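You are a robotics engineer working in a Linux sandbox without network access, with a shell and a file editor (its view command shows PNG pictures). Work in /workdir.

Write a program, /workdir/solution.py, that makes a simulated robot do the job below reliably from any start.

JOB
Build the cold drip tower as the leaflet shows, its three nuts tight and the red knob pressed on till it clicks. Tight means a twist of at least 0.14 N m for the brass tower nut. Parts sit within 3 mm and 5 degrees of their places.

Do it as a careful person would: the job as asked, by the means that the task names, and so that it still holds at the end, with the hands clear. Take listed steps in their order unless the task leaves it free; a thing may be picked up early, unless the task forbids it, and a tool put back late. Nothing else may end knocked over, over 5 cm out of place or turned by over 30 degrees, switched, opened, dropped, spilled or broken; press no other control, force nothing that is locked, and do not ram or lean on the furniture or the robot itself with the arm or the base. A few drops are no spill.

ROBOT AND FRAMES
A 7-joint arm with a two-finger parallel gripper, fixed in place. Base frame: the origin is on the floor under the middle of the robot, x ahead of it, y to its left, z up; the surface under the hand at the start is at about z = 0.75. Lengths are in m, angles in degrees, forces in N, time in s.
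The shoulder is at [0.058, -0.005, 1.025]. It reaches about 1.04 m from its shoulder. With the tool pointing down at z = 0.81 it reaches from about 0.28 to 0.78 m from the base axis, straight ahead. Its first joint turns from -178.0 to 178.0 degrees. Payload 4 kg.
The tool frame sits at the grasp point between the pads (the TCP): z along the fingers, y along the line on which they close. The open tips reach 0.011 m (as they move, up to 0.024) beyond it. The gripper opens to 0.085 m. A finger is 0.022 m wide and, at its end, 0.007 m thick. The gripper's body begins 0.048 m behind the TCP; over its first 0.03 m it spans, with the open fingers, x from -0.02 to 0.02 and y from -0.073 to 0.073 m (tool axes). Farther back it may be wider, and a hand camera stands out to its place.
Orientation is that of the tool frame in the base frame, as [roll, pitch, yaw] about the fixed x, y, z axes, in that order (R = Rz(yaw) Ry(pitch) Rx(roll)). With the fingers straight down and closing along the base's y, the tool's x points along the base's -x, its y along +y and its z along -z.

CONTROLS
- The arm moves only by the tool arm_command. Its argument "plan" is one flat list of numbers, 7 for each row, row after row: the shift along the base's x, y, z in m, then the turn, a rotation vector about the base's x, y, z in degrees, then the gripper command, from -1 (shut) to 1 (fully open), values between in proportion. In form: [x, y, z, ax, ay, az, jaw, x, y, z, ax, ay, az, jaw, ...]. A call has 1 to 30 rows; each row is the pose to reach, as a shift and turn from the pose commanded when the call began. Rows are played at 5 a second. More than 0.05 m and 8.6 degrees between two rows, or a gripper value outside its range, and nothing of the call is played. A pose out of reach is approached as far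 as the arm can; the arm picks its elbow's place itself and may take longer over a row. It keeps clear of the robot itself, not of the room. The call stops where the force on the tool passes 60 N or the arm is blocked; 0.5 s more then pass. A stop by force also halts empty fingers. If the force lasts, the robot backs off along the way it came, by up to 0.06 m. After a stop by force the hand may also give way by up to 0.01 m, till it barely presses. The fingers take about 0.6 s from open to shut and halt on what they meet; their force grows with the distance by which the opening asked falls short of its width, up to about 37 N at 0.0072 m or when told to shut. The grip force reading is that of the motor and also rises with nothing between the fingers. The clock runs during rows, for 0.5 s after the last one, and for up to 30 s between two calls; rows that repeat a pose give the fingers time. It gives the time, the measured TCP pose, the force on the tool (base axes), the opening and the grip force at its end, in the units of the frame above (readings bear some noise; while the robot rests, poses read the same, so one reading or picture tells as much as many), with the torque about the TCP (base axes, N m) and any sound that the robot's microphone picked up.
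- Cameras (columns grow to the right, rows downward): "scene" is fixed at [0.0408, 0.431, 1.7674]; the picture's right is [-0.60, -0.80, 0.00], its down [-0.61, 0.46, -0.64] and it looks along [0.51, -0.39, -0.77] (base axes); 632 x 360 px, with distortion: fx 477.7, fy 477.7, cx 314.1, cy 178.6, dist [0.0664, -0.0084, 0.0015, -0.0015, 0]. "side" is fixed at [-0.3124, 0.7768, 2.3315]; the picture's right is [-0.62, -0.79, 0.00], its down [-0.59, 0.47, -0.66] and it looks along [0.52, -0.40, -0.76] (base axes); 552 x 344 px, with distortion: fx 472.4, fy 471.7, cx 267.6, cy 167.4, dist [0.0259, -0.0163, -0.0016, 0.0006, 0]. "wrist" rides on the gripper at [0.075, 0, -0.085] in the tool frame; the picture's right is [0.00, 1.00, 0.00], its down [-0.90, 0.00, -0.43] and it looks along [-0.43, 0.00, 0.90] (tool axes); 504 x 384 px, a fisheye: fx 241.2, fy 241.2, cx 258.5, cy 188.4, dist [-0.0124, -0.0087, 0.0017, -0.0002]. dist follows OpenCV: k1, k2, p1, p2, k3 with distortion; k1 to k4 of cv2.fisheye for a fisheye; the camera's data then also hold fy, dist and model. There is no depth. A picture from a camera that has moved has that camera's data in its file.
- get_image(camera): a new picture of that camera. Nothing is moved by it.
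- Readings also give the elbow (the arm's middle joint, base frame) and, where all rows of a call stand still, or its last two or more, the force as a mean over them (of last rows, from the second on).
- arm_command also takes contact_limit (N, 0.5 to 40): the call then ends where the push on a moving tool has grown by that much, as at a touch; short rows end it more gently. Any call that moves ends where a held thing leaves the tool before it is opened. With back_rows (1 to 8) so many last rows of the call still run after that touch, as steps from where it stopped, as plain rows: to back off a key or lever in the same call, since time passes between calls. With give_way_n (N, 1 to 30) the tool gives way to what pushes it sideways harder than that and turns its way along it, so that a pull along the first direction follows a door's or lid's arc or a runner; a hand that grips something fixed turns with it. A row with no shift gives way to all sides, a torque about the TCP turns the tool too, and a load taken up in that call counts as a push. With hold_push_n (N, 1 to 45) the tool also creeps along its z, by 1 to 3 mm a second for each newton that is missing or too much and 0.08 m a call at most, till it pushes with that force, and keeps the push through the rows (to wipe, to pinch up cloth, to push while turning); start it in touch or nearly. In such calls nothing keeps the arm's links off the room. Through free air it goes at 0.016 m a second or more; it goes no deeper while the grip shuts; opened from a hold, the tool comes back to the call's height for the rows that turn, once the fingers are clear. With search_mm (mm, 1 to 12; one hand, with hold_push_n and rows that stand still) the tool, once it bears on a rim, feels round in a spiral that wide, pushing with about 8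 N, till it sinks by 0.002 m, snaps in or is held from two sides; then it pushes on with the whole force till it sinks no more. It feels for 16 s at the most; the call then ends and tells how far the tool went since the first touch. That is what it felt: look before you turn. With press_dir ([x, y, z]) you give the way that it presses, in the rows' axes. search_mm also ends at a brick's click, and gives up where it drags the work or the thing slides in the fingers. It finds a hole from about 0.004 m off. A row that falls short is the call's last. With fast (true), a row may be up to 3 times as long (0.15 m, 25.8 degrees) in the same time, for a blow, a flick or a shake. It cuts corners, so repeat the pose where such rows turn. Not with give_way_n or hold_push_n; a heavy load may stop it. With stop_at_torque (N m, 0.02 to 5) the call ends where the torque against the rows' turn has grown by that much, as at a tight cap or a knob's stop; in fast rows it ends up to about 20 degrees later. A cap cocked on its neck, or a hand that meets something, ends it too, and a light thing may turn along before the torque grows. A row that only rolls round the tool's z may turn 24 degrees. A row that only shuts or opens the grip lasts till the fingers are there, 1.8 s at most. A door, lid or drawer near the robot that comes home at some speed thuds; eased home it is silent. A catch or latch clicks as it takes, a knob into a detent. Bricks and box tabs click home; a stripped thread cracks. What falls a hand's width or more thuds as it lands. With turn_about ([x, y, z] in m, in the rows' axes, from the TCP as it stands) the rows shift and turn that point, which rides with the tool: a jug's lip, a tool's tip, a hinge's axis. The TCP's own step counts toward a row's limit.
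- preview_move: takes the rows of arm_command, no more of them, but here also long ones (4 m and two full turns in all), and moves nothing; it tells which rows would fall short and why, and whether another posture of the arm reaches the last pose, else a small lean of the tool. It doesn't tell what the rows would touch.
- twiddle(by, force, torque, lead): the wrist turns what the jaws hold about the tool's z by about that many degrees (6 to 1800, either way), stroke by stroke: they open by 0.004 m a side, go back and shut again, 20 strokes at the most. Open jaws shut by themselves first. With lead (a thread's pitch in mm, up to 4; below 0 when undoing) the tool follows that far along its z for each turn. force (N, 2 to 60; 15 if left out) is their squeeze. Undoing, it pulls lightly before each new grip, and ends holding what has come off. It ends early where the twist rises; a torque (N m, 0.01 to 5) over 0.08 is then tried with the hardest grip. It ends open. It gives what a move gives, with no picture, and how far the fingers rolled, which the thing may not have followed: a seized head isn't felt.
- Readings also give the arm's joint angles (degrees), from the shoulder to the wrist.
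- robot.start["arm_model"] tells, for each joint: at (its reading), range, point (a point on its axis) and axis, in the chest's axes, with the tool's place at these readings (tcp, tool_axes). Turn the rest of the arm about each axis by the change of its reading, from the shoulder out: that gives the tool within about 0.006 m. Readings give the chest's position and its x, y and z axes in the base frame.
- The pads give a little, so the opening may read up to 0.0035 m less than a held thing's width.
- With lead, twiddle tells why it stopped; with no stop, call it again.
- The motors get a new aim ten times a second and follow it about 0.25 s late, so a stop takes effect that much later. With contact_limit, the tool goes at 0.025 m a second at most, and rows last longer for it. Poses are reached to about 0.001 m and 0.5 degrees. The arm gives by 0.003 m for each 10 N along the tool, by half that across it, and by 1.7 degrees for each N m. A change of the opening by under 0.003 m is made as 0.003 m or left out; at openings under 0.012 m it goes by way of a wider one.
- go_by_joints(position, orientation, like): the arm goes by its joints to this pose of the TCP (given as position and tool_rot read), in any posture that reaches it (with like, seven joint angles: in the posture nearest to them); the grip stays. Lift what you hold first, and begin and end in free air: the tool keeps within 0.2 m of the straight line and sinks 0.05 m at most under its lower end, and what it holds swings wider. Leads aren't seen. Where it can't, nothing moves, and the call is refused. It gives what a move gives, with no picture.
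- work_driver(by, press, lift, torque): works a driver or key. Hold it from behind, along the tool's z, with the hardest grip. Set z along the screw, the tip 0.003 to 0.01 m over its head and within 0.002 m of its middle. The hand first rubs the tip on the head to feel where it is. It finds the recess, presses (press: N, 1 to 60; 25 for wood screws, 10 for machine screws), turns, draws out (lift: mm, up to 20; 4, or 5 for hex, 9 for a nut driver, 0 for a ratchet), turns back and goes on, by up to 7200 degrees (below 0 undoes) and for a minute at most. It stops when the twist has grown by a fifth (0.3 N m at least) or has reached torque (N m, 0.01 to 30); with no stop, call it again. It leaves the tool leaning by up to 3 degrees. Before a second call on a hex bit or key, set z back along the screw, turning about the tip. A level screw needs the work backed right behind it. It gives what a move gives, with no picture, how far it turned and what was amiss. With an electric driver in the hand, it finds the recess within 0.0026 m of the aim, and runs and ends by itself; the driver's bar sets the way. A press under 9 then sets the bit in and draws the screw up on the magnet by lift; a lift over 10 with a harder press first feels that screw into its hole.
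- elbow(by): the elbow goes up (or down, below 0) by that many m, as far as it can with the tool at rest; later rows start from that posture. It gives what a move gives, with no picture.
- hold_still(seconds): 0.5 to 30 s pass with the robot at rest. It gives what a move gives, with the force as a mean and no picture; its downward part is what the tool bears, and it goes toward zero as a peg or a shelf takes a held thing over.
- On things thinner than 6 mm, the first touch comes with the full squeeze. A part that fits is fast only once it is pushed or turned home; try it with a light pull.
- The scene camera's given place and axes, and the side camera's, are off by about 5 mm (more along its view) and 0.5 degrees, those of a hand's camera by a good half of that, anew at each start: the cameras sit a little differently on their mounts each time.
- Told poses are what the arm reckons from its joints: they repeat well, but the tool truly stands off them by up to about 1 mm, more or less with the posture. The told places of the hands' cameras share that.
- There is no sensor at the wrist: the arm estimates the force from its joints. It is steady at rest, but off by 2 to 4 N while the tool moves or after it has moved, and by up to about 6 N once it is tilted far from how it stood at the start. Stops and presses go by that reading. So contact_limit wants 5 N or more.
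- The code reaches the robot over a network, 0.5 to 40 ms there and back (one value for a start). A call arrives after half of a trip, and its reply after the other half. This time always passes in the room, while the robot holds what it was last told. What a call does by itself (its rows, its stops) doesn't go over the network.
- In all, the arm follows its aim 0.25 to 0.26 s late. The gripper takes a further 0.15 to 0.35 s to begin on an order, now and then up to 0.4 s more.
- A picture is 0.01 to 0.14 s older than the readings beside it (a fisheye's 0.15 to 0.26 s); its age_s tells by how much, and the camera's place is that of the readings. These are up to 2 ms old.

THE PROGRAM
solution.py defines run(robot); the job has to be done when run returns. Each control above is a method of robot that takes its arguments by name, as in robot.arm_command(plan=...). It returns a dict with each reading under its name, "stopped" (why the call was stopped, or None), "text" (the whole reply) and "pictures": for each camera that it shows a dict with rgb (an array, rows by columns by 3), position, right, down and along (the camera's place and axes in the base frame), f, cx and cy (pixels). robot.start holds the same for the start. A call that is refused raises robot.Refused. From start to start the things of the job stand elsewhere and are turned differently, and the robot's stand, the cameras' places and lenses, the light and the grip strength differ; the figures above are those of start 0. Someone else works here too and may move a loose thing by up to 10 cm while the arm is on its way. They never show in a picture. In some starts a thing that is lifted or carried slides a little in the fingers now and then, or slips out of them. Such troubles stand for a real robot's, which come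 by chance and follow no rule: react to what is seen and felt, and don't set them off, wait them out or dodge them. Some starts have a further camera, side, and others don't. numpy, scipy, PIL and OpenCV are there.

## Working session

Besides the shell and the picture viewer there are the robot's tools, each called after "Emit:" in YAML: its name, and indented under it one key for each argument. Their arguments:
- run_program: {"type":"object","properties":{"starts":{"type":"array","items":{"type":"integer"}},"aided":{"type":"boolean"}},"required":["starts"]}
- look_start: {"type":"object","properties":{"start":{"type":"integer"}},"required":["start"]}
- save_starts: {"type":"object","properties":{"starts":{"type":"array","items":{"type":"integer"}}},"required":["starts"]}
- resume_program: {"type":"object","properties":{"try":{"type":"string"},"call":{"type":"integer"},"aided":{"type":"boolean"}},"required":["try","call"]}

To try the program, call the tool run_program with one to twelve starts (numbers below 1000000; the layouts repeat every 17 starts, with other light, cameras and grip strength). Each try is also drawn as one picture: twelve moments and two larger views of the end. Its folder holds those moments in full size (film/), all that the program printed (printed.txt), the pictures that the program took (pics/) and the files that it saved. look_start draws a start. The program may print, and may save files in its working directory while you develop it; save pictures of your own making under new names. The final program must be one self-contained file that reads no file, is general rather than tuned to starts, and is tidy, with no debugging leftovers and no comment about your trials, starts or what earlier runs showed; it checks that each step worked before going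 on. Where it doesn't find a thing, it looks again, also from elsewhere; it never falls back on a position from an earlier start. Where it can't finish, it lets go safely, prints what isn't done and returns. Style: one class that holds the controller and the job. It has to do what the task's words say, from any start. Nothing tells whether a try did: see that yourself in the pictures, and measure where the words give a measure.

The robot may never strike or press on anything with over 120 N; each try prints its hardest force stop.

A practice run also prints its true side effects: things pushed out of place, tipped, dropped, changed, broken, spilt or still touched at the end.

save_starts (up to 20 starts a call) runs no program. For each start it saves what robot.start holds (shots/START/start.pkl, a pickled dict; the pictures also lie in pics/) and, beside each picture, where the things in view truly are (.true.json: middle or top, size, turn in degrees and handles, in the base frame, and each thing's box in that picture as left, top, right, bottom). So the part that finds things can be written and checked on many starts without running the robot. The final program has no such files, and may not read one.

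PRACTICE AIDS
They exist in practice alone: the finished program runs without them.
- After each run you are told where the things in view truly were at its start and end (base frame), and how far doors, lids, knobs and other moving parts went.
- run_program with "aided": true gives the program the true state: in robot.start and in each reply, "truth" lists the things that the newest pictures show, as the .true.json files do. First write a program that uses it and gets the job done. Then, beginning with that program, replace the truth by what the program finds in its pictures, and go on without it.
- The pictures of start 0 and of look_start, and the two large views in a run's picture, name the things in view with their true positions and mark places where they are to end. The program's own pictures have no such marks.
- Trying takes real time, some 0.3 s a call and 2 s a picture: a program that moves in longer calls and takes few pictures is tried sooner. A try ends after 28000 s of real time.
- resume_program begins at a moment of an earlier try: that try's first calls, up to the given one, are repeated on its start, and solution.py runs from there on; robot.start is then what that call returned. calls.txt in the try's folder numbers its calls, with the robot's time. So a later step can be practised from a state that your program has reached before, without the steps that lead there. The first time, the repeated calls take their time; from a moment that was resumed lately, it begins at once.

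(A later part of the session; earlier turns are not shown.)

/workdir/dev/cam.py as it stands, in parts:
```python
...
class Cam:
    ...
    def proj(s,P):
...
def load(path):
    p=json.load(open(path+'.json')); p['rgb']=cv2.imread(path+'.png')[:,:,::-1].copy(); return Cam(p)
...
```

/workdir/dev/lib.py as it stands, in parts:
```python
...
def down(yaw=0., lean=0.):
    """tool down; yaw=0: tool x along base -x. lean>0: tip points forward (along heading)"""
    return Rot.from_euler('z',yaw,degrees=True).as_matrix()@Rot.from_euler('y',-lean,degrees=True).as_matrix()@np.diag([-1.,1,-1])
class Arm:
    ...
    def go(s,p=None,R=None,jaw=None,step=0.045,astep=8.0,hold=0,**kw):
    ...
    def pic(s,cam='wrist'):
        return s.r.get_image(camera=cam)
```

View /workdir/tmp/m.png

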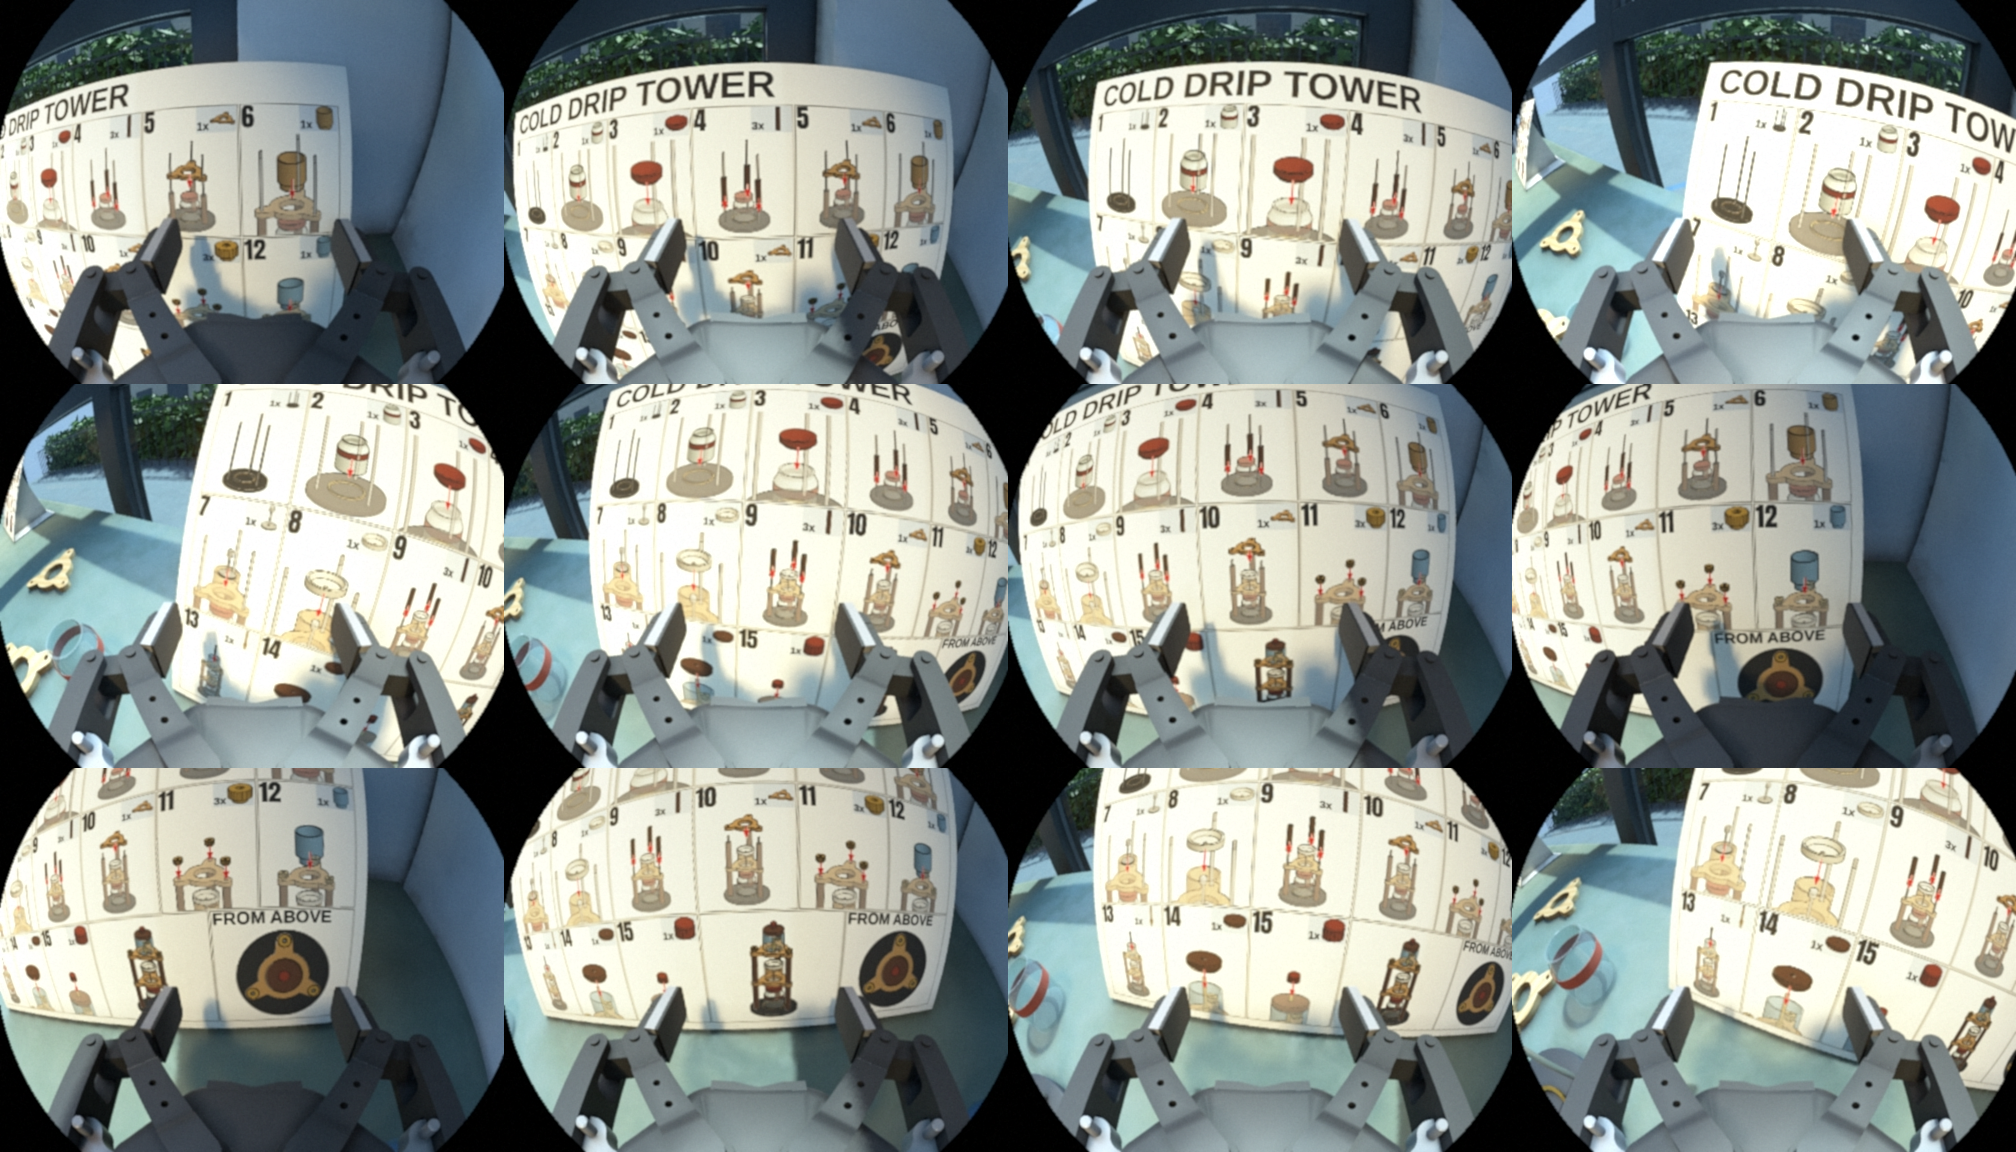

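```bash
cd /workdir; python3 -c "
import cv2, numpy as np, glob
fs=sorted(glob.glob('runs/004_start0/pics/0*_wrist.png'))[1:]
def c(i,x0,y0,w=260,h=150,f=3.6): 
    im=cv2.imread(fs[i])[y0:y0+h,x0:x0+w].astype(np.float32)/255
    return cv2.resize((im**1.6*255).astype(np.uint8),None,fx=f,fy=f,interpolation=cv2.INTER_CUBIC)
cv2.imwrite('tmp/m.png',np.vstack([np.hstack([c(2,90,95),c(0,100,95)]),np.hstack([c(11,160,15),c(8,110,5)]),np.hstack([c(10,90,125),c(9,180,125)])]))
"
```

```text
(no output)
```

View /workdir/tmp/m.png

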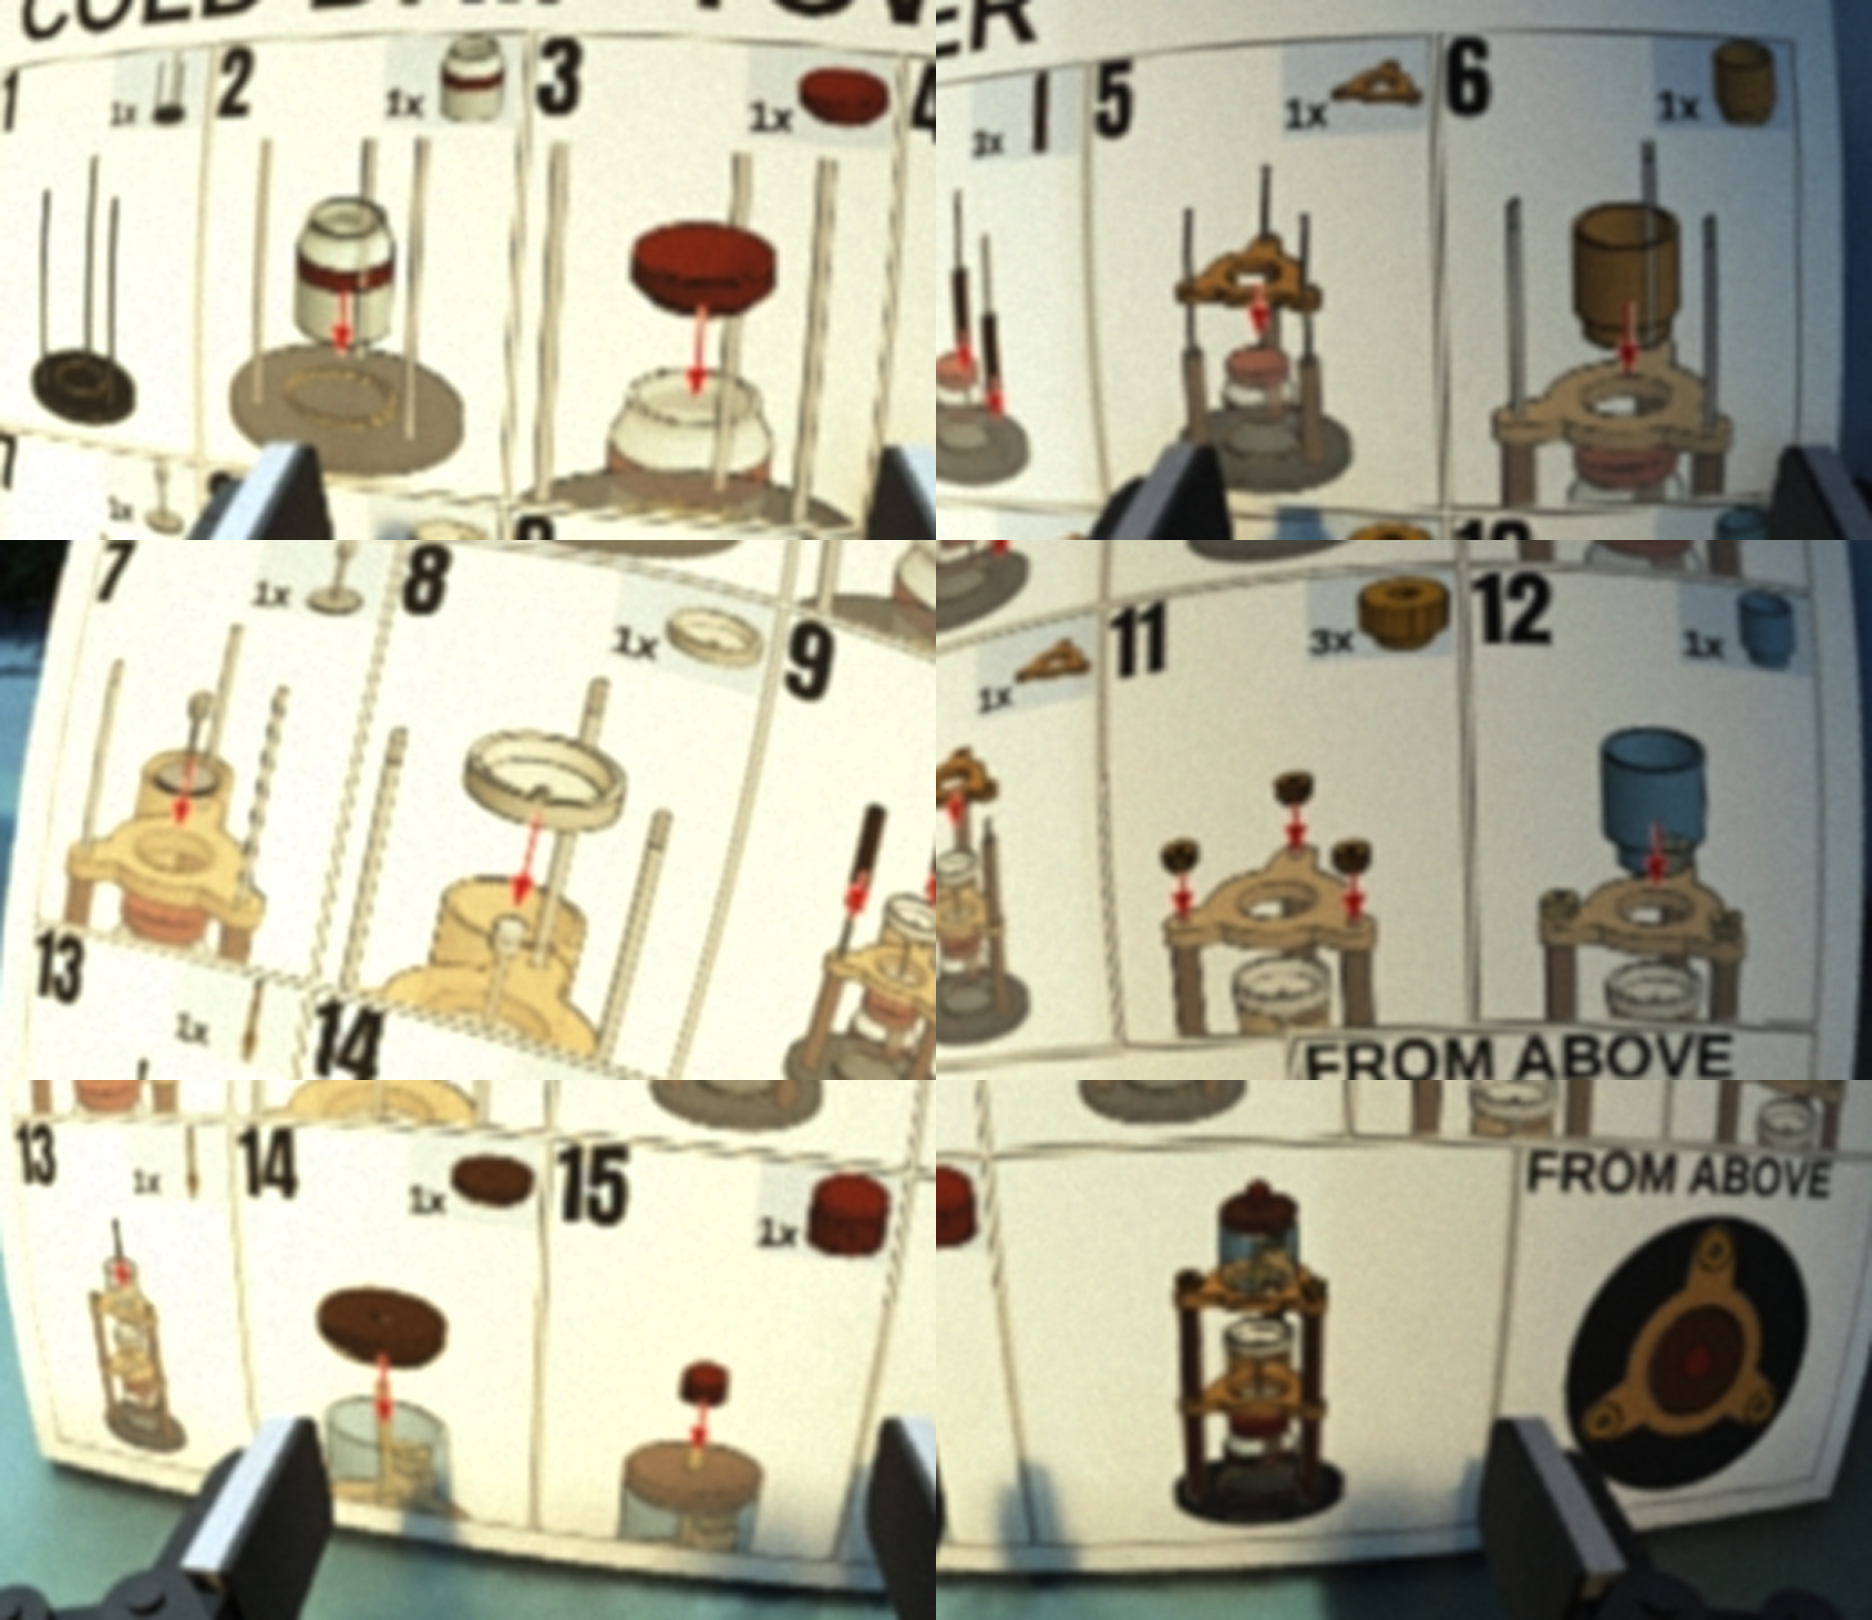

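```bash
cd /workdir; python3 -c "
import cv2, numpy as np, sys
sys.path.insert(0,'dev')
from cam import *
import pickle
out=[]
for i in [8,7,6,4,12,14,15,13]:
    st=pickle.load(open(f'shots/{i}/start.pkl','rb')); c=Cam(st['pictures']['scene']); p=np.array(st['position'])
    u,v=c.proj(p+[0,0,0.1]).astype(int)
    im=cv2.copyMakeBorder(c.rgb[:,:,::-1],100,100,100,100,0)[v+20:v+180,u+20:u+180]
    out.append(cv2.resize(((im/255.)**0.6*255).astype(np.uint8),None,fx=3,fy=3,interpolation=cv2.INTER_CUBIC))
cv2.imwrite('tmp/m.png',np.vstack([np.hstack(out[:4]),np.hstack(out[4:])]))
"
cat > solution.py <<'EOF'
import sys, os
sys.path.insert(0,'/workdir/dev')
from lib import *
FL=np.diag([-1.,-1,1])
CAM=np.array([0.075,0,-0.085])
def run(robot):
    a=Arm(robot)
    a.go([0.5,-0.28,1.05],down(90,0))
    a.go([0.5,-0.28,1.05],down(170,0))
    seen={}
    def look(c,yaw,lean,dist=0.17,up=0.1):
        R=down(yaw,lean)@FL
        view=R@np.array([-0.36,0,0.933])
        p=np.array(c)-view*dist-R@CAM
        a.go(p,R,hold=2)
        r=a.pic()
        print(c,a.last['position'],a.last['joint angles'])
        for t in r['truth']: 
            if t['name'] not in seen or 'nut' in t['name']: seen[t['name']]=t; print(t)
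    def hop(z): a.go([a.p[0],a.p[1],z])
    look([0.502,-0.301,0.78],-30,20,0.2)
    look([0.502,-0.301,0.78],-30,50,0.2)
    hop(0.9)
    look([0.379,-0.431,0.775],-50,20,0.2)
    look([0.379,-0.431,0.775],-50,40,0.19)
    hop(0.9)
    look([0.723,-0.485,0.79],-35,20,0.21)
    look([0.723,-0.485,0.79],-35,75,0.2)
    hop(0.9)
    look([0.70,-0.25,0.755],-20,20,0.16)
    look([0.70,-0.25,0.755],-30,65,0.17)
    hop(0.9)
    look([0.57,-0.185,0.755],-20,20,0.15)
    look([0.57,-0.185,0.755],-20,55,0.15)
    hop(0.85)
    look([0.492,-0.166,0.755],-20,20,0.16)
    look([0.492,-0.166,0.755],-20,45,0.16)
    hop(0.85)
    look([0.446,-0.01,0.755],0,20,0.16)
    look([0.446,-0.01,0.755],0,35,0.16)
    look([0.54,0.0,0.755],0,40,0.16)
    hop(0.92)
    look([0.527,0.136,0.81],10,45,0.2)
    hop(0.95)
    look([0.52,0.21,0.86],20,20,0.16)
    look([0.709,0.169,0.76],15,20,0.25)
    hop(1.1)
    look([0.655,-0.029,1.0],0,25,0.2)
    look([0.655,-0.029,1.0],0,60,0.2)
EOF
```

```text
(no output)
```

View /workdir/tmp/m.png

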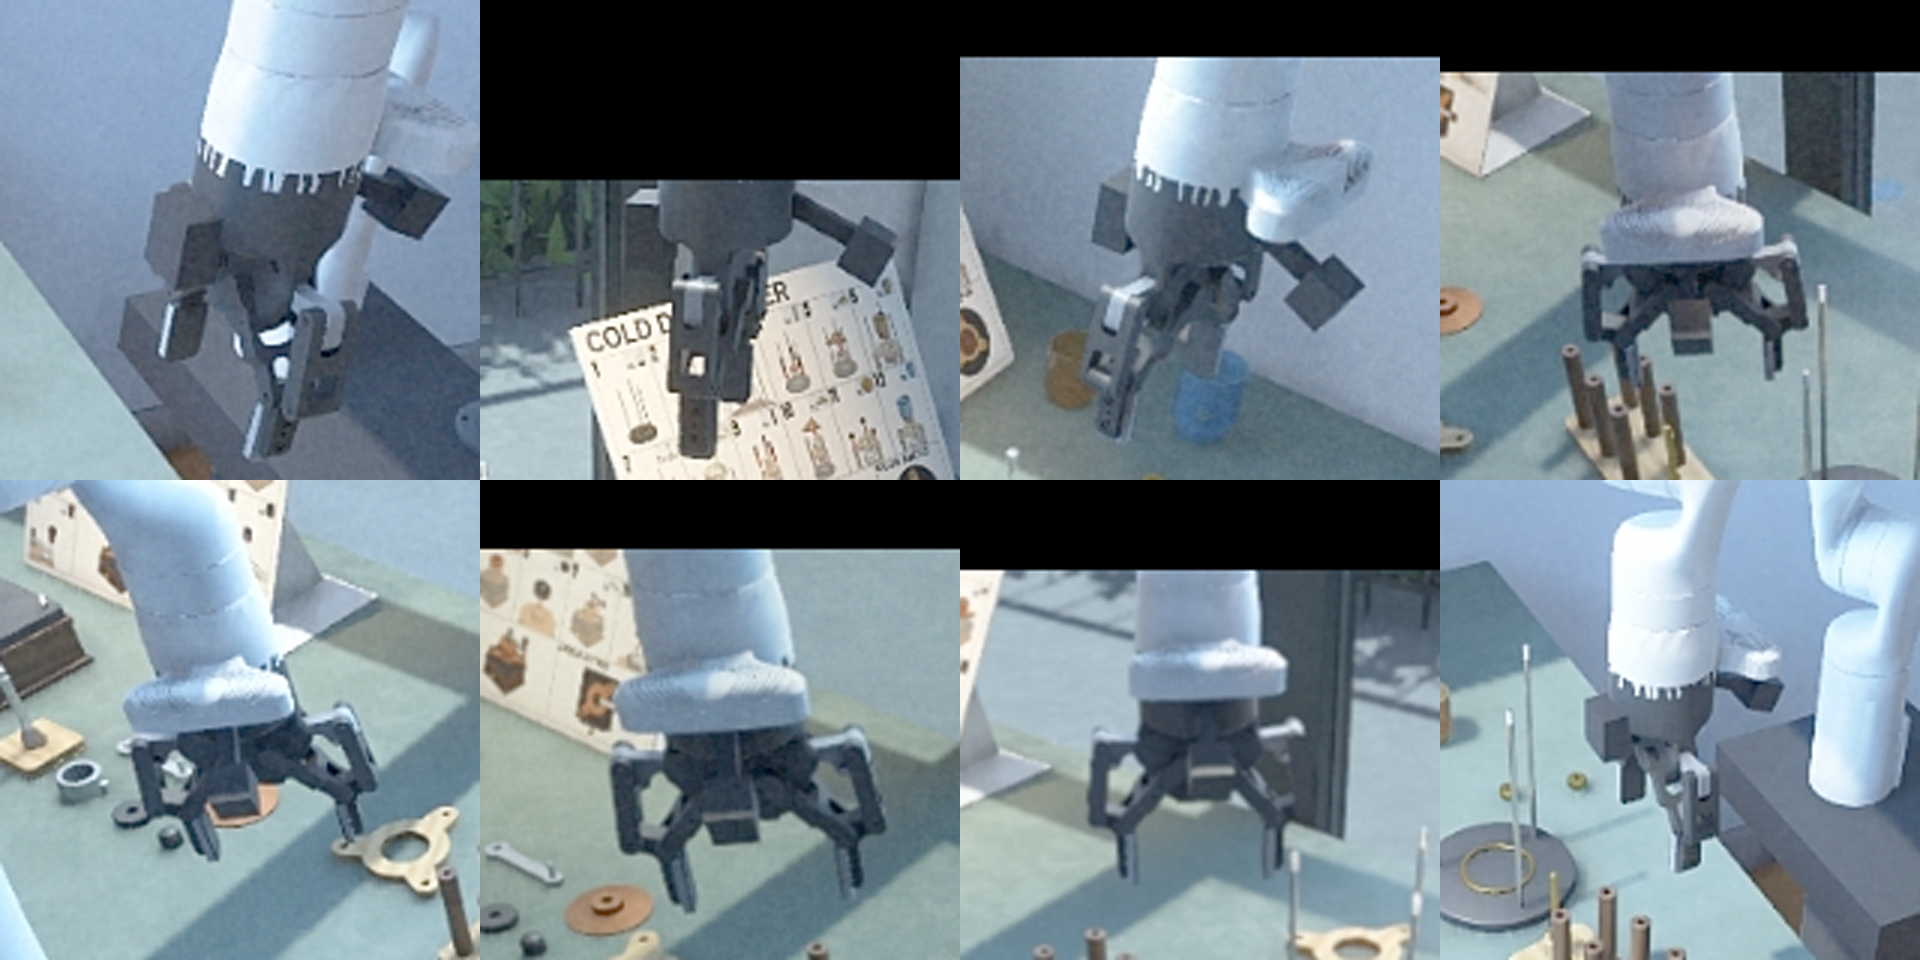

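Emit:
run_program:
  starts: [0]
  aided: true

```text
start 0: the program ran to its end; ended at 60 s after 51 calls; force stops 0; side effects: none; picture: runs/005_start0/film.png
truly, at the start (base frame, m): tower base middle [0.655, -0.029, 0.877], turned -90.0 degrees; wooden pillar middle [0.491, 0.282, 0.81], turned -86.0 degrees; wooden pillar middle [0.543, 0.285, 0.81], turned -86.0 degrees; wooden pillar middle [0.494, 0.232, 0.81], turned -86.0 degrees; ring shelf middle [0.709, 0.169, 0.756], turned 1.0 degrees; wooden pillar middle [0.546, 0.235, 0.81], turned -86.0 degrees; wooden pillar middle [0.498, 0.182, 0.81], turned -86.0 degrees; wooden pillar middle [0.55, 0.185, 0.81], turned -86.0 degrees; ring shelf middle [0.883, 0.308, 0.756], turned -63.0 degrees; banded carafe middle [0.804, 0.046, 0.785], turned 158.0 degrees; carafe funnel middle [0.446, -0.01, 0.758], turned 152.0 degrees; amber grounds glass middle [0.502, -0.301, 0.781], turned -12.0 degrees; steel filter middle [0.379, -0.431, 0.777], turned -137.0 degrees; spreader dish middle [0.492, -0.166, 0.757], turned -172.0 degrees; blue water glass middle [0.723, -0.485, 0.789], turned 110.0 degrees; valve needle middle [0.527, 0.136, 0.812], turned -86.0 degrees
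truly, at the end (base frame, m): tower base middle [0.655, -0.029, 0.877], turned -90.0 degrees; wooden pillar middle [0.491, 0.282, 0.81], turned -86.0 degrees; wooden pillar middle [0.543, 0.285, 0.81], turned -86.0 degrees; wooden pillar middle [0.494, 0.232, 0.81], turned -86.0 degrees; ring shelf middle [0.709, 0.169, 0.756], turned 1.0 degrees; wooden pillar middle [0.546, 0.235, 0.81], turned -86.0 degrees; wooden pillar middle [0.498, 0.182, 0.81], turned -86.0 degrees; wooden pillar middle [0.55, 0.185, 0.81], turned -86.0 degrees; ring shelf middle [0.883, 0.308, 0.756], turned -63.0 degrees; banded carafe middle [0.804, 0.046, 0.785], turned 158.0 degrees; carafe funnel middle [0.446, -0.01, 0.758], turned 152.0 degrees; amber grounds glass middle [0.502, -0.301, 0.781], turned -12.0 degrees; steel filter middle [0.379, -0.431, 0.777], turned -137.0 degrees; spreader dish middle [0.492, -0.166, 0.757], turned -172.0 degrees; blue water glass middle [0.723, -0.485, 0.789], turned 110.0 degrees; valve needle middle [0.527, 0.136, 0.812], turned -86.0 degrees
 [-68.0, 81.5, -85.8, 145.0, -56.2, -86.3, 79.2]
[0.446, -0.01, 0.755] [0.4076, -0.0101, 0.8101] [-51.0, 72.3, -93.4, 141.7, -83.3, -79.2, 86.1]
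STOP clock: 45.8
position: [0.4067, -0.0105, 0.808]
tool_rot: [179.8, -23.0, -0.1]
ft_force: [0.3, -0.6, -0.6]
moment: [0.04, 0.05, 0.13]
opening: 0.0851
grasp_force: 0.1
joint angles: [-51.0, 65.4, -85.9, 144.9, -77.1, -70.1, 80.3]
elbow: [0.2899, -0.3031, 1.2059]
out of reach, approached as far as the arm can: row 1 (row 1: joint 4 at its end (1 is at the shoulder); short by 0.006 m and 5.0 degrees)
joints allow a turn about the tool's z of: [260.0, -100.0]
chest position: [0.0, 0.0001, 1.0248]
chest axes: [[1.0, 0.0, 0.0], [0.0, 1.0, 0.0], [0.0, 0.0, 1.0]]
[0.446, -0.01, 0.755] [0.4067, -0.0105, 0.808] [-51.0, 65.4, -85.9, 144.9, -77.1, -70.1, 80.3]
STOP clock: 46.5
position: [0.4265, -0.0078, 0.8048]
tool_rot: [-179.9, -26.3, -0.1]
ft_force: [-0.8, 0.4, -1.3]
moment: [-0.07, -0.11, 0.18]
opening: 0.0851
grasp_force: 0.1
joint angles: [-49.9, 69.3, -85.8, 144.8, -71.5, -73.9, 78.9]
elbow: [0.303, -0.307, 1.18]
out of reach, approached as far as the arm can: row 1 (row 1: joint 4 at its end (1 is at the shoulder); short by 0.007 m and 2.0 degrees)
joints allow a turn about the tool's z of: [260.0, -110.0]
chest position: [0.0, 0.0001, 1.0248]
chest axes: [[1.0, 0.0, 0.0], [0.0, 1.0, 0.0], [0.0, 0.0, 1.0]]
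[0.54, 0.0, 0.755] [0.4265, -0.0078, 0.8048] [-49.9, 69.3, -85.8, 144.8, -71.5, -73.9, 78.9]
STOP clock: 49.3
position: [0.4433, 0.07, 0.8972]
tool_rot: [-179.8, -37.4, 6.0]
ft_force: [-1.1, -0.1, -2.0]
moment: [0.15, -0.32, 0.25]
opening: 0.0851
grasp_force: 0.0
joint angles: [-42.2, 43.3, -85.7, 145.1, -72.6, -57.1, 67.2]
elbow: [0.2631, -0.199, 1.336]
out of reach, approached as far as the arm can: row 3 (row 3: joint 4 at its end (1 is at the shoulder); short by 0.022 m and 4.0 degrees)
joints allow a turn about the tool's z of: [250.0, -120.0]
chest position: [0.0, 0.0001, 1.0248]
chest axes: [[1.0, 0.0, 0.0], [0.0, 1.0, 0.0], [0.0, 0.0, 1.0]]
[0.527, 0.136, 0.81] [0.4433, 0.07, 0.8972] [-42.2, 43.3, -85.7, 145.1, -72.6, -57.1, 67.2]
[0.52, 0.21, 0.86] [0.4846, 0.1975, 0.9148] [-23.2, 48.0, -82.8, 113.4, -108.3, -60.7, 111.1]
[0.709, 0.169, 0.76] [0.6742, 0.1591, 0.9044] [-19.0, 60.9, -75.4, 81.1, -107.5, -67.3, 134.9]
[0.655, -0.029, 1.0] [0.6101, -0.029, 1.0907] [-49.4, 43.5, -92.2, 83.9, -120.8, -76.4, 141.1]
[0.655, -0.029, 1.0] [0.5664, -0.0289, 1.0479] [-70.2, 40.6, -95.3, 133.4, -58.1, -47.1, 77.2]
```

```bash
cd /workdir; grep -v "^\(ft_\|moment\|open\|grasp\|chest\|joints\|elbow\|tool_rot\|position\|joint a\)" runs/005_start0/printed.txt | cut -c1-220 | head -60; python3 -c "
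import cv2, numpy as np, glob
fs=sorted(glob.glob('runs/005_start0/pics/0*_wrist.png'))[1:]
print(fs)
ims=[cv2.resize(cv2.imread(f)[70:290,150:370],None,fx=2.2,fy=2.2,interpolation=cv2.INTER_CUBIC) for f in fs]
cv2.imwrite('tmp/m.png',np.vstack([np.hstack(ims[r*4:r*4+4]) for r in range(3)]))
ims=[cv2.resize(cv2.imread(f)[20:340,100:420],None,fx=1.5,fy=1.5,interpolation=cv2.INTER_CUBIC) for f in fs[12:]]
cv2.imwrite('tmp/m2.png',np.vstack([np.hstack(ims[r*4:r*4+4]) for r in range(2)]))
"
```

```text
[0.502, -0.301, 0.78] [0.4693, -0.2821, 0.8747] [-41.2, 26.5, -7.0, 112.5, 3.3, 21.4, 2.7]
{'name': 'tower base', 'centre': [0.655, -0.029, 0.877], 'size': [0.16, 0.16, 0.254], 'yaw': -90.0, 'tilt': 0, 'foot_top_z': [0.75, 1.004]}
{'name': 'wooden pillar', 'centre': [0.491, 0.282, 0.81], 'size': [0.018, 0.018, 0.1], 'yaw': -86.0, 'tilt': 0, 'foot_top_z': [0.76, 0.86]}
{'name': 'ring shelf', 'centre': [0.709, 0.169, 0.756], 'size': [0.133, 0.119, 0.012], 'yaw': 1.0, 'tilt': 0, 'foot_top_z': [0.75, 0.762]}
{'name': 'banded carafe', 'centre': [0.804, 0.046, 0.785], 'size': [0.064, 0.062, 0.07], 'yaw': 158.0, 'tilt': 0, 'foot_top_z': [0.75, 0.82]}
{'name': 'carafe funnel', 'centre': [0.446, -0.01, 0.758], 'size': [0.056, 0.056, 0.017], 'yaw': 152.0, 'tilt': 0, 'foot_top_z': [0.75, 0.767]}
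{'name': 'amber grounds glass', 'centre': [0.502, -0.301, 0.781], 'size': [0.056, 0.055, 0.062], 'yaw': -12.0, 'tilt': 0, 'foot_top_z': [0.75, 0.812]}
{'name': 'steel filter', 'centre': [0.379, -0.431, 0.777], 'size': [0.039, 0.039, 0.054], 'yaw': -137.0, 'tilt': 0, 'foot_top_z': [0.75, 0.804]}
{'name': 'spreader dish', 'centre': [0.492, -0.166, 0.757], 'size': [0.06, 0.06, 0.014], 'yaw': -172.0, 'tilt': 0, 'foot_top_z': [0.75, 0.764]}
{'name': 'blue water glass', 'centre': [0.723, -0.485, 0.789], 'size': [0.064, 0.062, 0.078], 'yaw': 110.0, 'tilt': 0, 'foot_top_z': [0.75, 0.828]}
{'name': 'valve needle', 'centre': [0.527, 0.136, 0.812], 'size': [0.013, 0.013, 0.1], 'yaw': -86.0, 'tilt': 0, 'foot_top_z': [0.762, 0.862]}
STOP clock: 9.7
out of reach, approached as far as the arm can: row 4 (row 4: joint 4 at its end (1 is at the shoulder); short by 0.007 m and 4.0 degrees)
[0.502, -0.301, 0.78] [0.4378, -0.2639, 0.8466] [-50.2, 34.7, -13.5, 144.8, 2.2, -44.3, 10.2]
[0.379, -0.431, 0.775] [0.3555, -0.4027, 0.8697] [-58.6, 27.1, -5.3, 112.5, 3.8, 20.6, 0.6]
[0.379, -0.431, 0.775] [0.3379, -0.3816, 0.8415] [-60.0, 30.6, -4.1, 138.2, 5.0, -28.4, 1.7]
[0.723, -0.485, 0.79] [0.6927, -0.4636, 0.8946] [-36.6, 60.6, -0.6, 37.8, 0.3, 61.4, 1.1]
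[0.723, -0.485, 0.79] [0.6421, -0.4281, 0.8138] [-39.5, 64.9, -3.3, 107.3, 2.2, -67.1, 2.8]
[0.7, -0.25, 0.755] [0.6647, -0.2365, 0.8102] [-19.9, 47.1, 2.8, 84.9, -4.6, 27.8, 5.2]
[0.7, -0.25, 0.755] [0.6375, -0.2133, 0.7741] [-1.9, 63.6, 13.7, 123.4, -15.2, -67.2, -14.9]
[0.57, -0.185, 0.755] [0.5341, -0.1715, 0.7997] [-20.4, 35.9, -0.8, 115.0, 5.6, 9.3, -5.6]
[0.57, -0.185, 0.755] [0.5165, -0.1656, 0.7695] [-18.2, 60.5, 2.3, 144.7, 0.5, -80.2, -2.0]
[0.492, -0.166, 0.755] [0.4563, -0.1525, 0.81] [-68.5, 76.6, -92.5, 128.3, -81.9, -80.8, 97.8]
STOP clock: 42.1
out of reach, approached as far as the arm can: row 3 (row 3: joint 4 at its end (1 is at the shoulder); short by 0.005 m and 3.0 degrees)
[0.492, -0.166, 0.755] [0.4458, -0.149, 0.7961] [-68.0, 81.5, -85.8, 145.0, -56.2, -86.3, 79.2]
[0.446, -0.01, 0.755] [0.4076, -0.0101, 0.8101] [-51.0, 72.3, -93.4, 141.7, -83.3, -79.2, 86.1]
STOP clock: 45.8
out of reach, approached as far as the arm can: row 1 (row 1: joint 4 at its end (1 is at the shoulder); short by 0.006 m and 5.0 degrees)
[0.446, -0.01, 0.755] [0.4067, -0.0105, 0.808] [-51.0, 65.4, -85.9, 144.9, -77.1, -70.1, 80.3]
STOP clock: 46.5
out of reach, approached as far as the arm can: row 1 (row 1: joint 4 at its end (1 is at the shoulder); short by 0.007 m and 2.0 degrees)
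[0.54, 0.0, 0.755] [0.4265, -0.0078, 0.8048] [-49.9, 69.3, -85.8, 144.8, -71.5, -73.9, 78.9]
STOP clock: 49.3
out of reach, approached as far as the arm can: row 3 (row 3: joint 4 at its end (1 is at the shoulder); short by 0.022 m and 4.0 degrees)
[0.527, 0.136, 0.81] [0.4433, 0.07, 0.8972] [-42.2, 43.3, -85.7, 145.1, -72.6, -57.1, 67.2]
[0.52, 0.21, 0.86] [0.4846, 0.1975, 0.9148] [-23.2, 48.0, -82.8, 113.4, -108.3, -60.7, 111.1]
[0.709, 0.169, 0.76] [0.6742, 0.1591, 0.9044] [-19.0, 60.9, -75.4, 81.1, -107.5, -67.3, 134.9]
[0.655, -0.029, 1.0] [0.6101, -0.029, 1.0907] [-49.4, 43.5, -92.2, 83.9, -120.8, -76.4, 141.1]
[0.655, -0.029, 1.0] [0.5664, -0.0289, 1.0479] [-70.2, 40.6, -95.3, 133.4, -58.1, -47.1, 77.2]
['runs/005_start0/pics/005_wrist.png', 'runs/005_start0/pics/007_wrist.png', 'runs/005_start0/pics/011_wrist.png', 'runs/005_start0/pics/013_wrist.png', 'runs/005_start0/pics/017_wrist.png', 'runs/005_start0/pics/020_wrist.png', 'runs/005_start0/pics/023_wrist.png', 'runs/005_start0/pics/026_wrist.png', 'runs/005_start0/pics/029_wrist.png', 'runs/005_start0/pics/032_wrist.png', 'runs/005_start0/pics/036_wrist.png', 'runs/005_start0/pics/038_wrist.png', 'runs/005_start0/pics/041_wrist.png', 'runs/005_start0/pics/043_wrist.png', 'runs/005_start0/pics/046_wrist.png', 'runs/005_start0/pics/049_wrist.png', 'runs/005_start0/pics/053_wrist.png', 'runs/005_start0/pics/055_wrist.png', 'runs/005_start0/pics/059_wrist.png', 'runs/005_start0/pics/061_wrist.png']
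```

View /workdir/tmp/m.png

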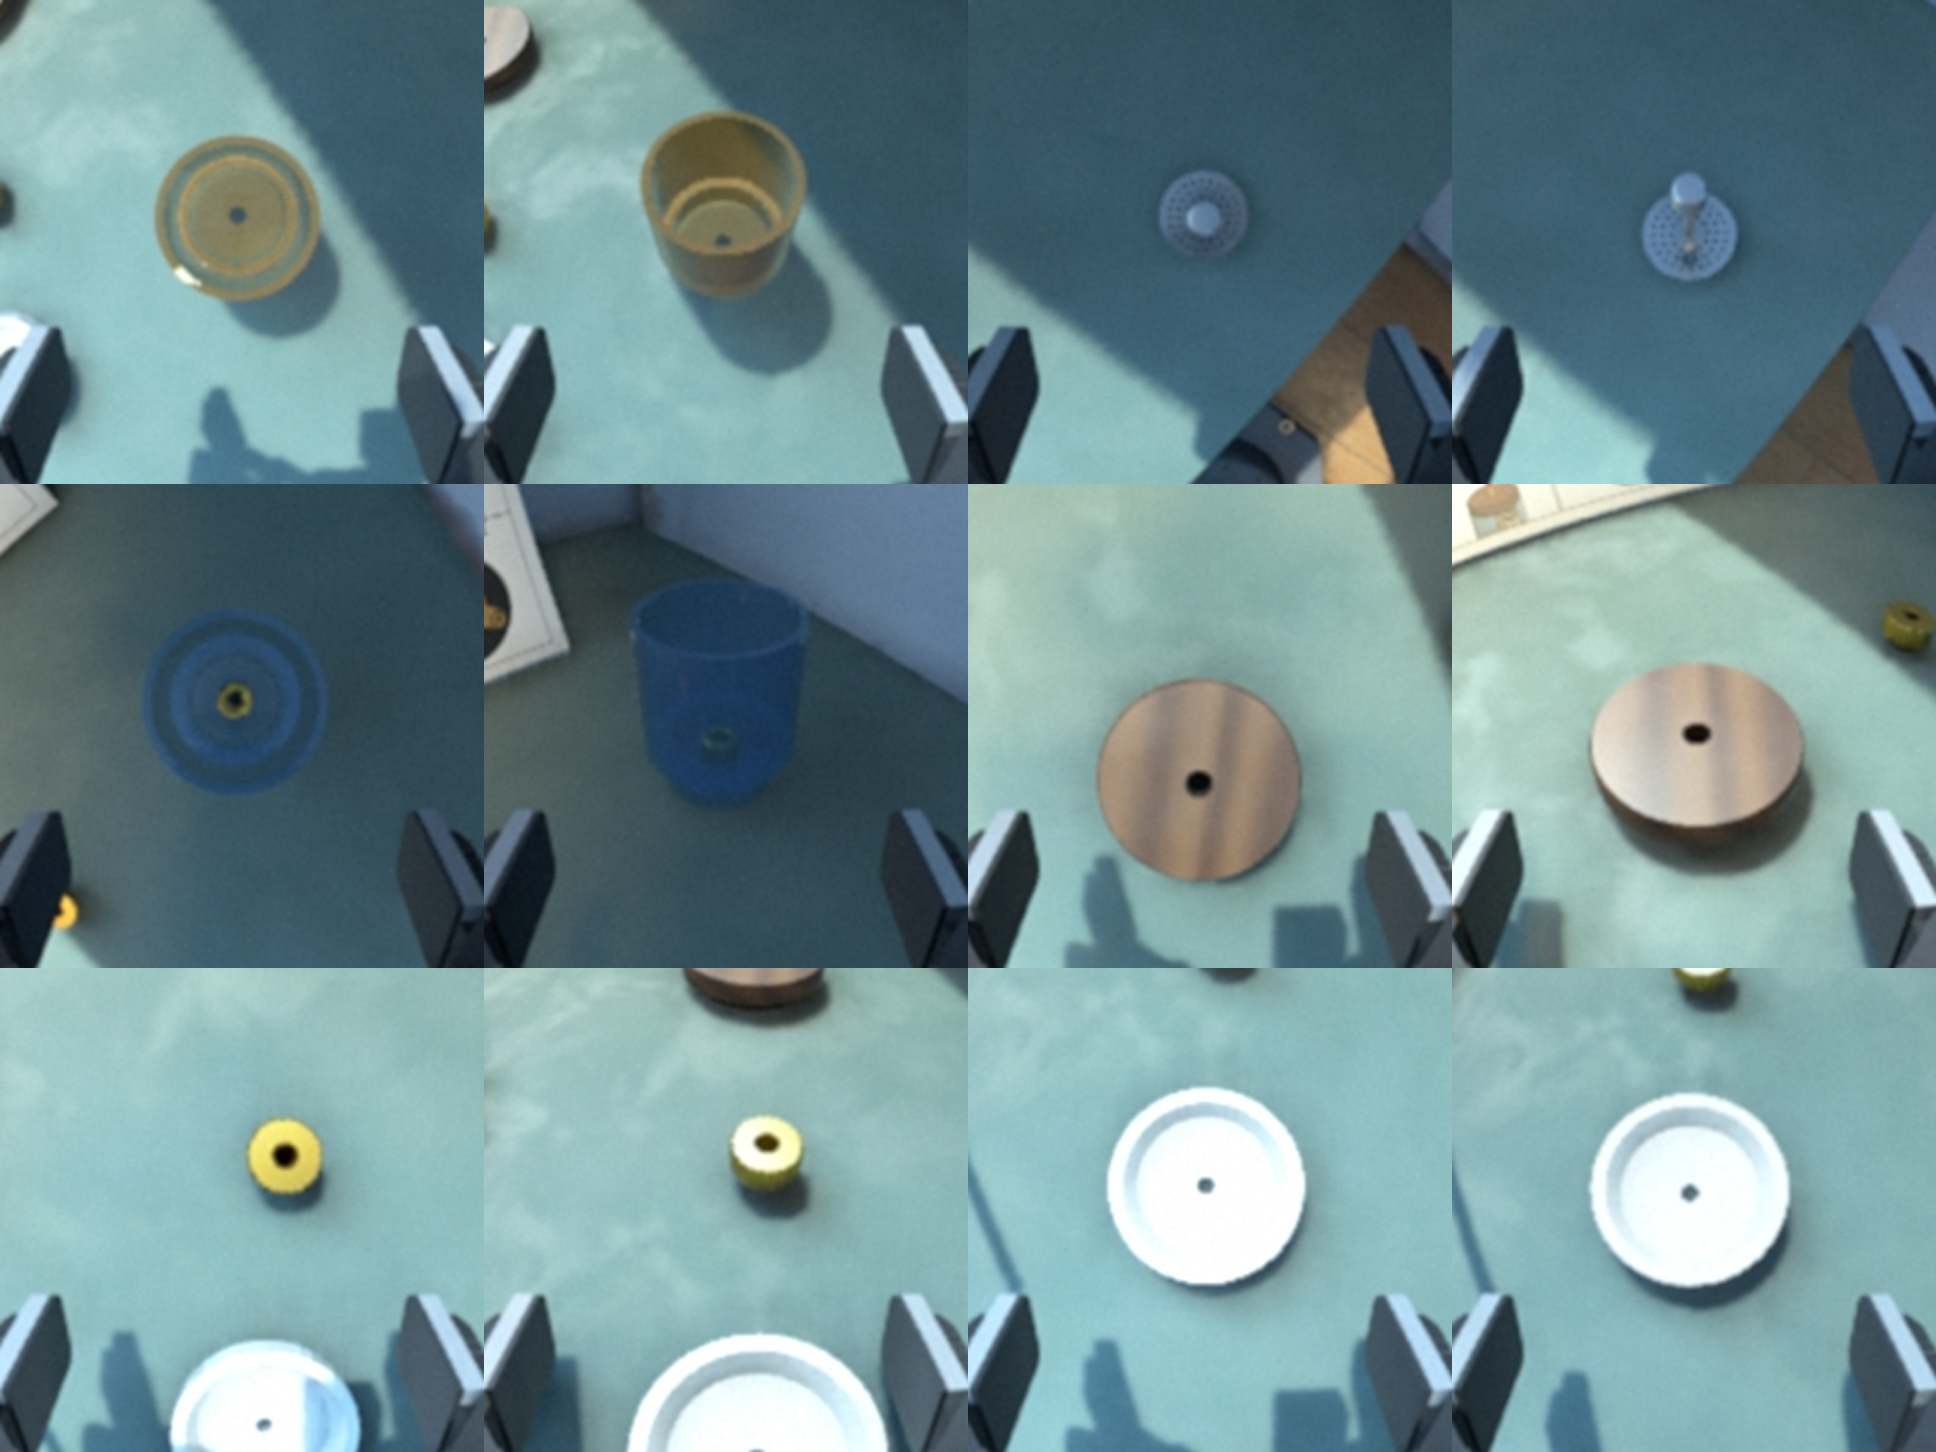

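View /workdir/tmp/m2.png

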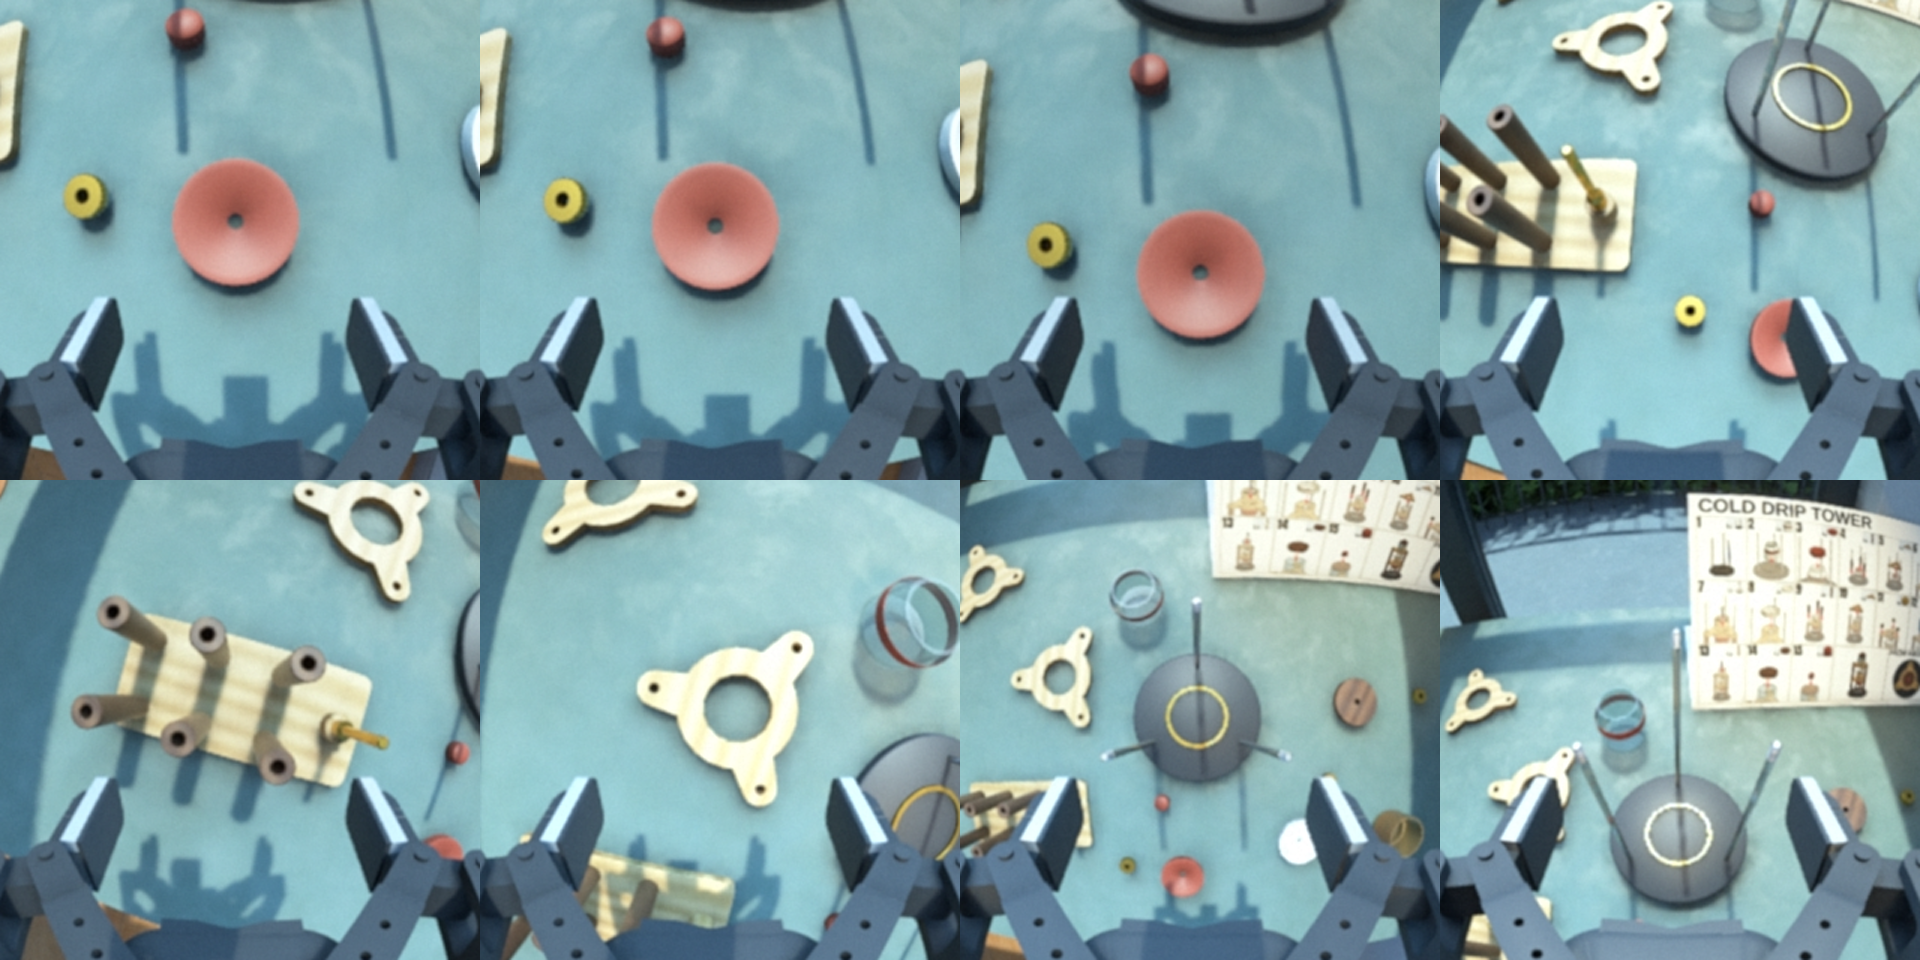

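```bash
cd /workdir; cat > solution.py <<'EOF'
import sys, os, time, pickle
sys.path.insert(0,'/workdir/dev')
from lib import *
def rpy(R): return [float(v) for v in Rot.from_matrix(R).as_euler('xyz',degrees=True)]
def run(robot):
    a=Arm(robot); c=robot.start['pictures']['scene']
    C=np.array(c['position']); r,d,al=[np.array(c[k]) for k in ('right','down','along')]
    a.go([0.45,-0.1,1.15],down(90,20))
    log=[]
    # tool z along picture-left; view from +y / +x / -x
    z=-r
    ctr=C+al*0.42
    t0=time.time()
    for name,x in (('y',-d),('x',-al),('-x',al)):
        y=np.cross(z,x); R=np.array([x,y,z]).T
        try:
            o=robot.go_by_joints(position=[float(v) for v in ctr+z*0.09],orientation=rpy(R))
        except robot.Refused as e:
            print(e); continue
        print(o['text'],time.time()-t0)
        a.p=ctr+z*0.09; a.R=R
        for jaw in ((1,0.46,-0.55,-1) if name=='x' else (0.46,)):
            o=a.go(jaw=jaw,hold=4); print(o['opening'],time.time()-t0)
            p=robot.get_image(camera='scene'); print(time.time()-t0)
            log.append((name,o['position'],o['tool_rot'],o['opening'],p['pictures']['scene']))
    pickle.dump(log,open('log.pkl','wb'))
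EOF
```

```text
(no output)
```

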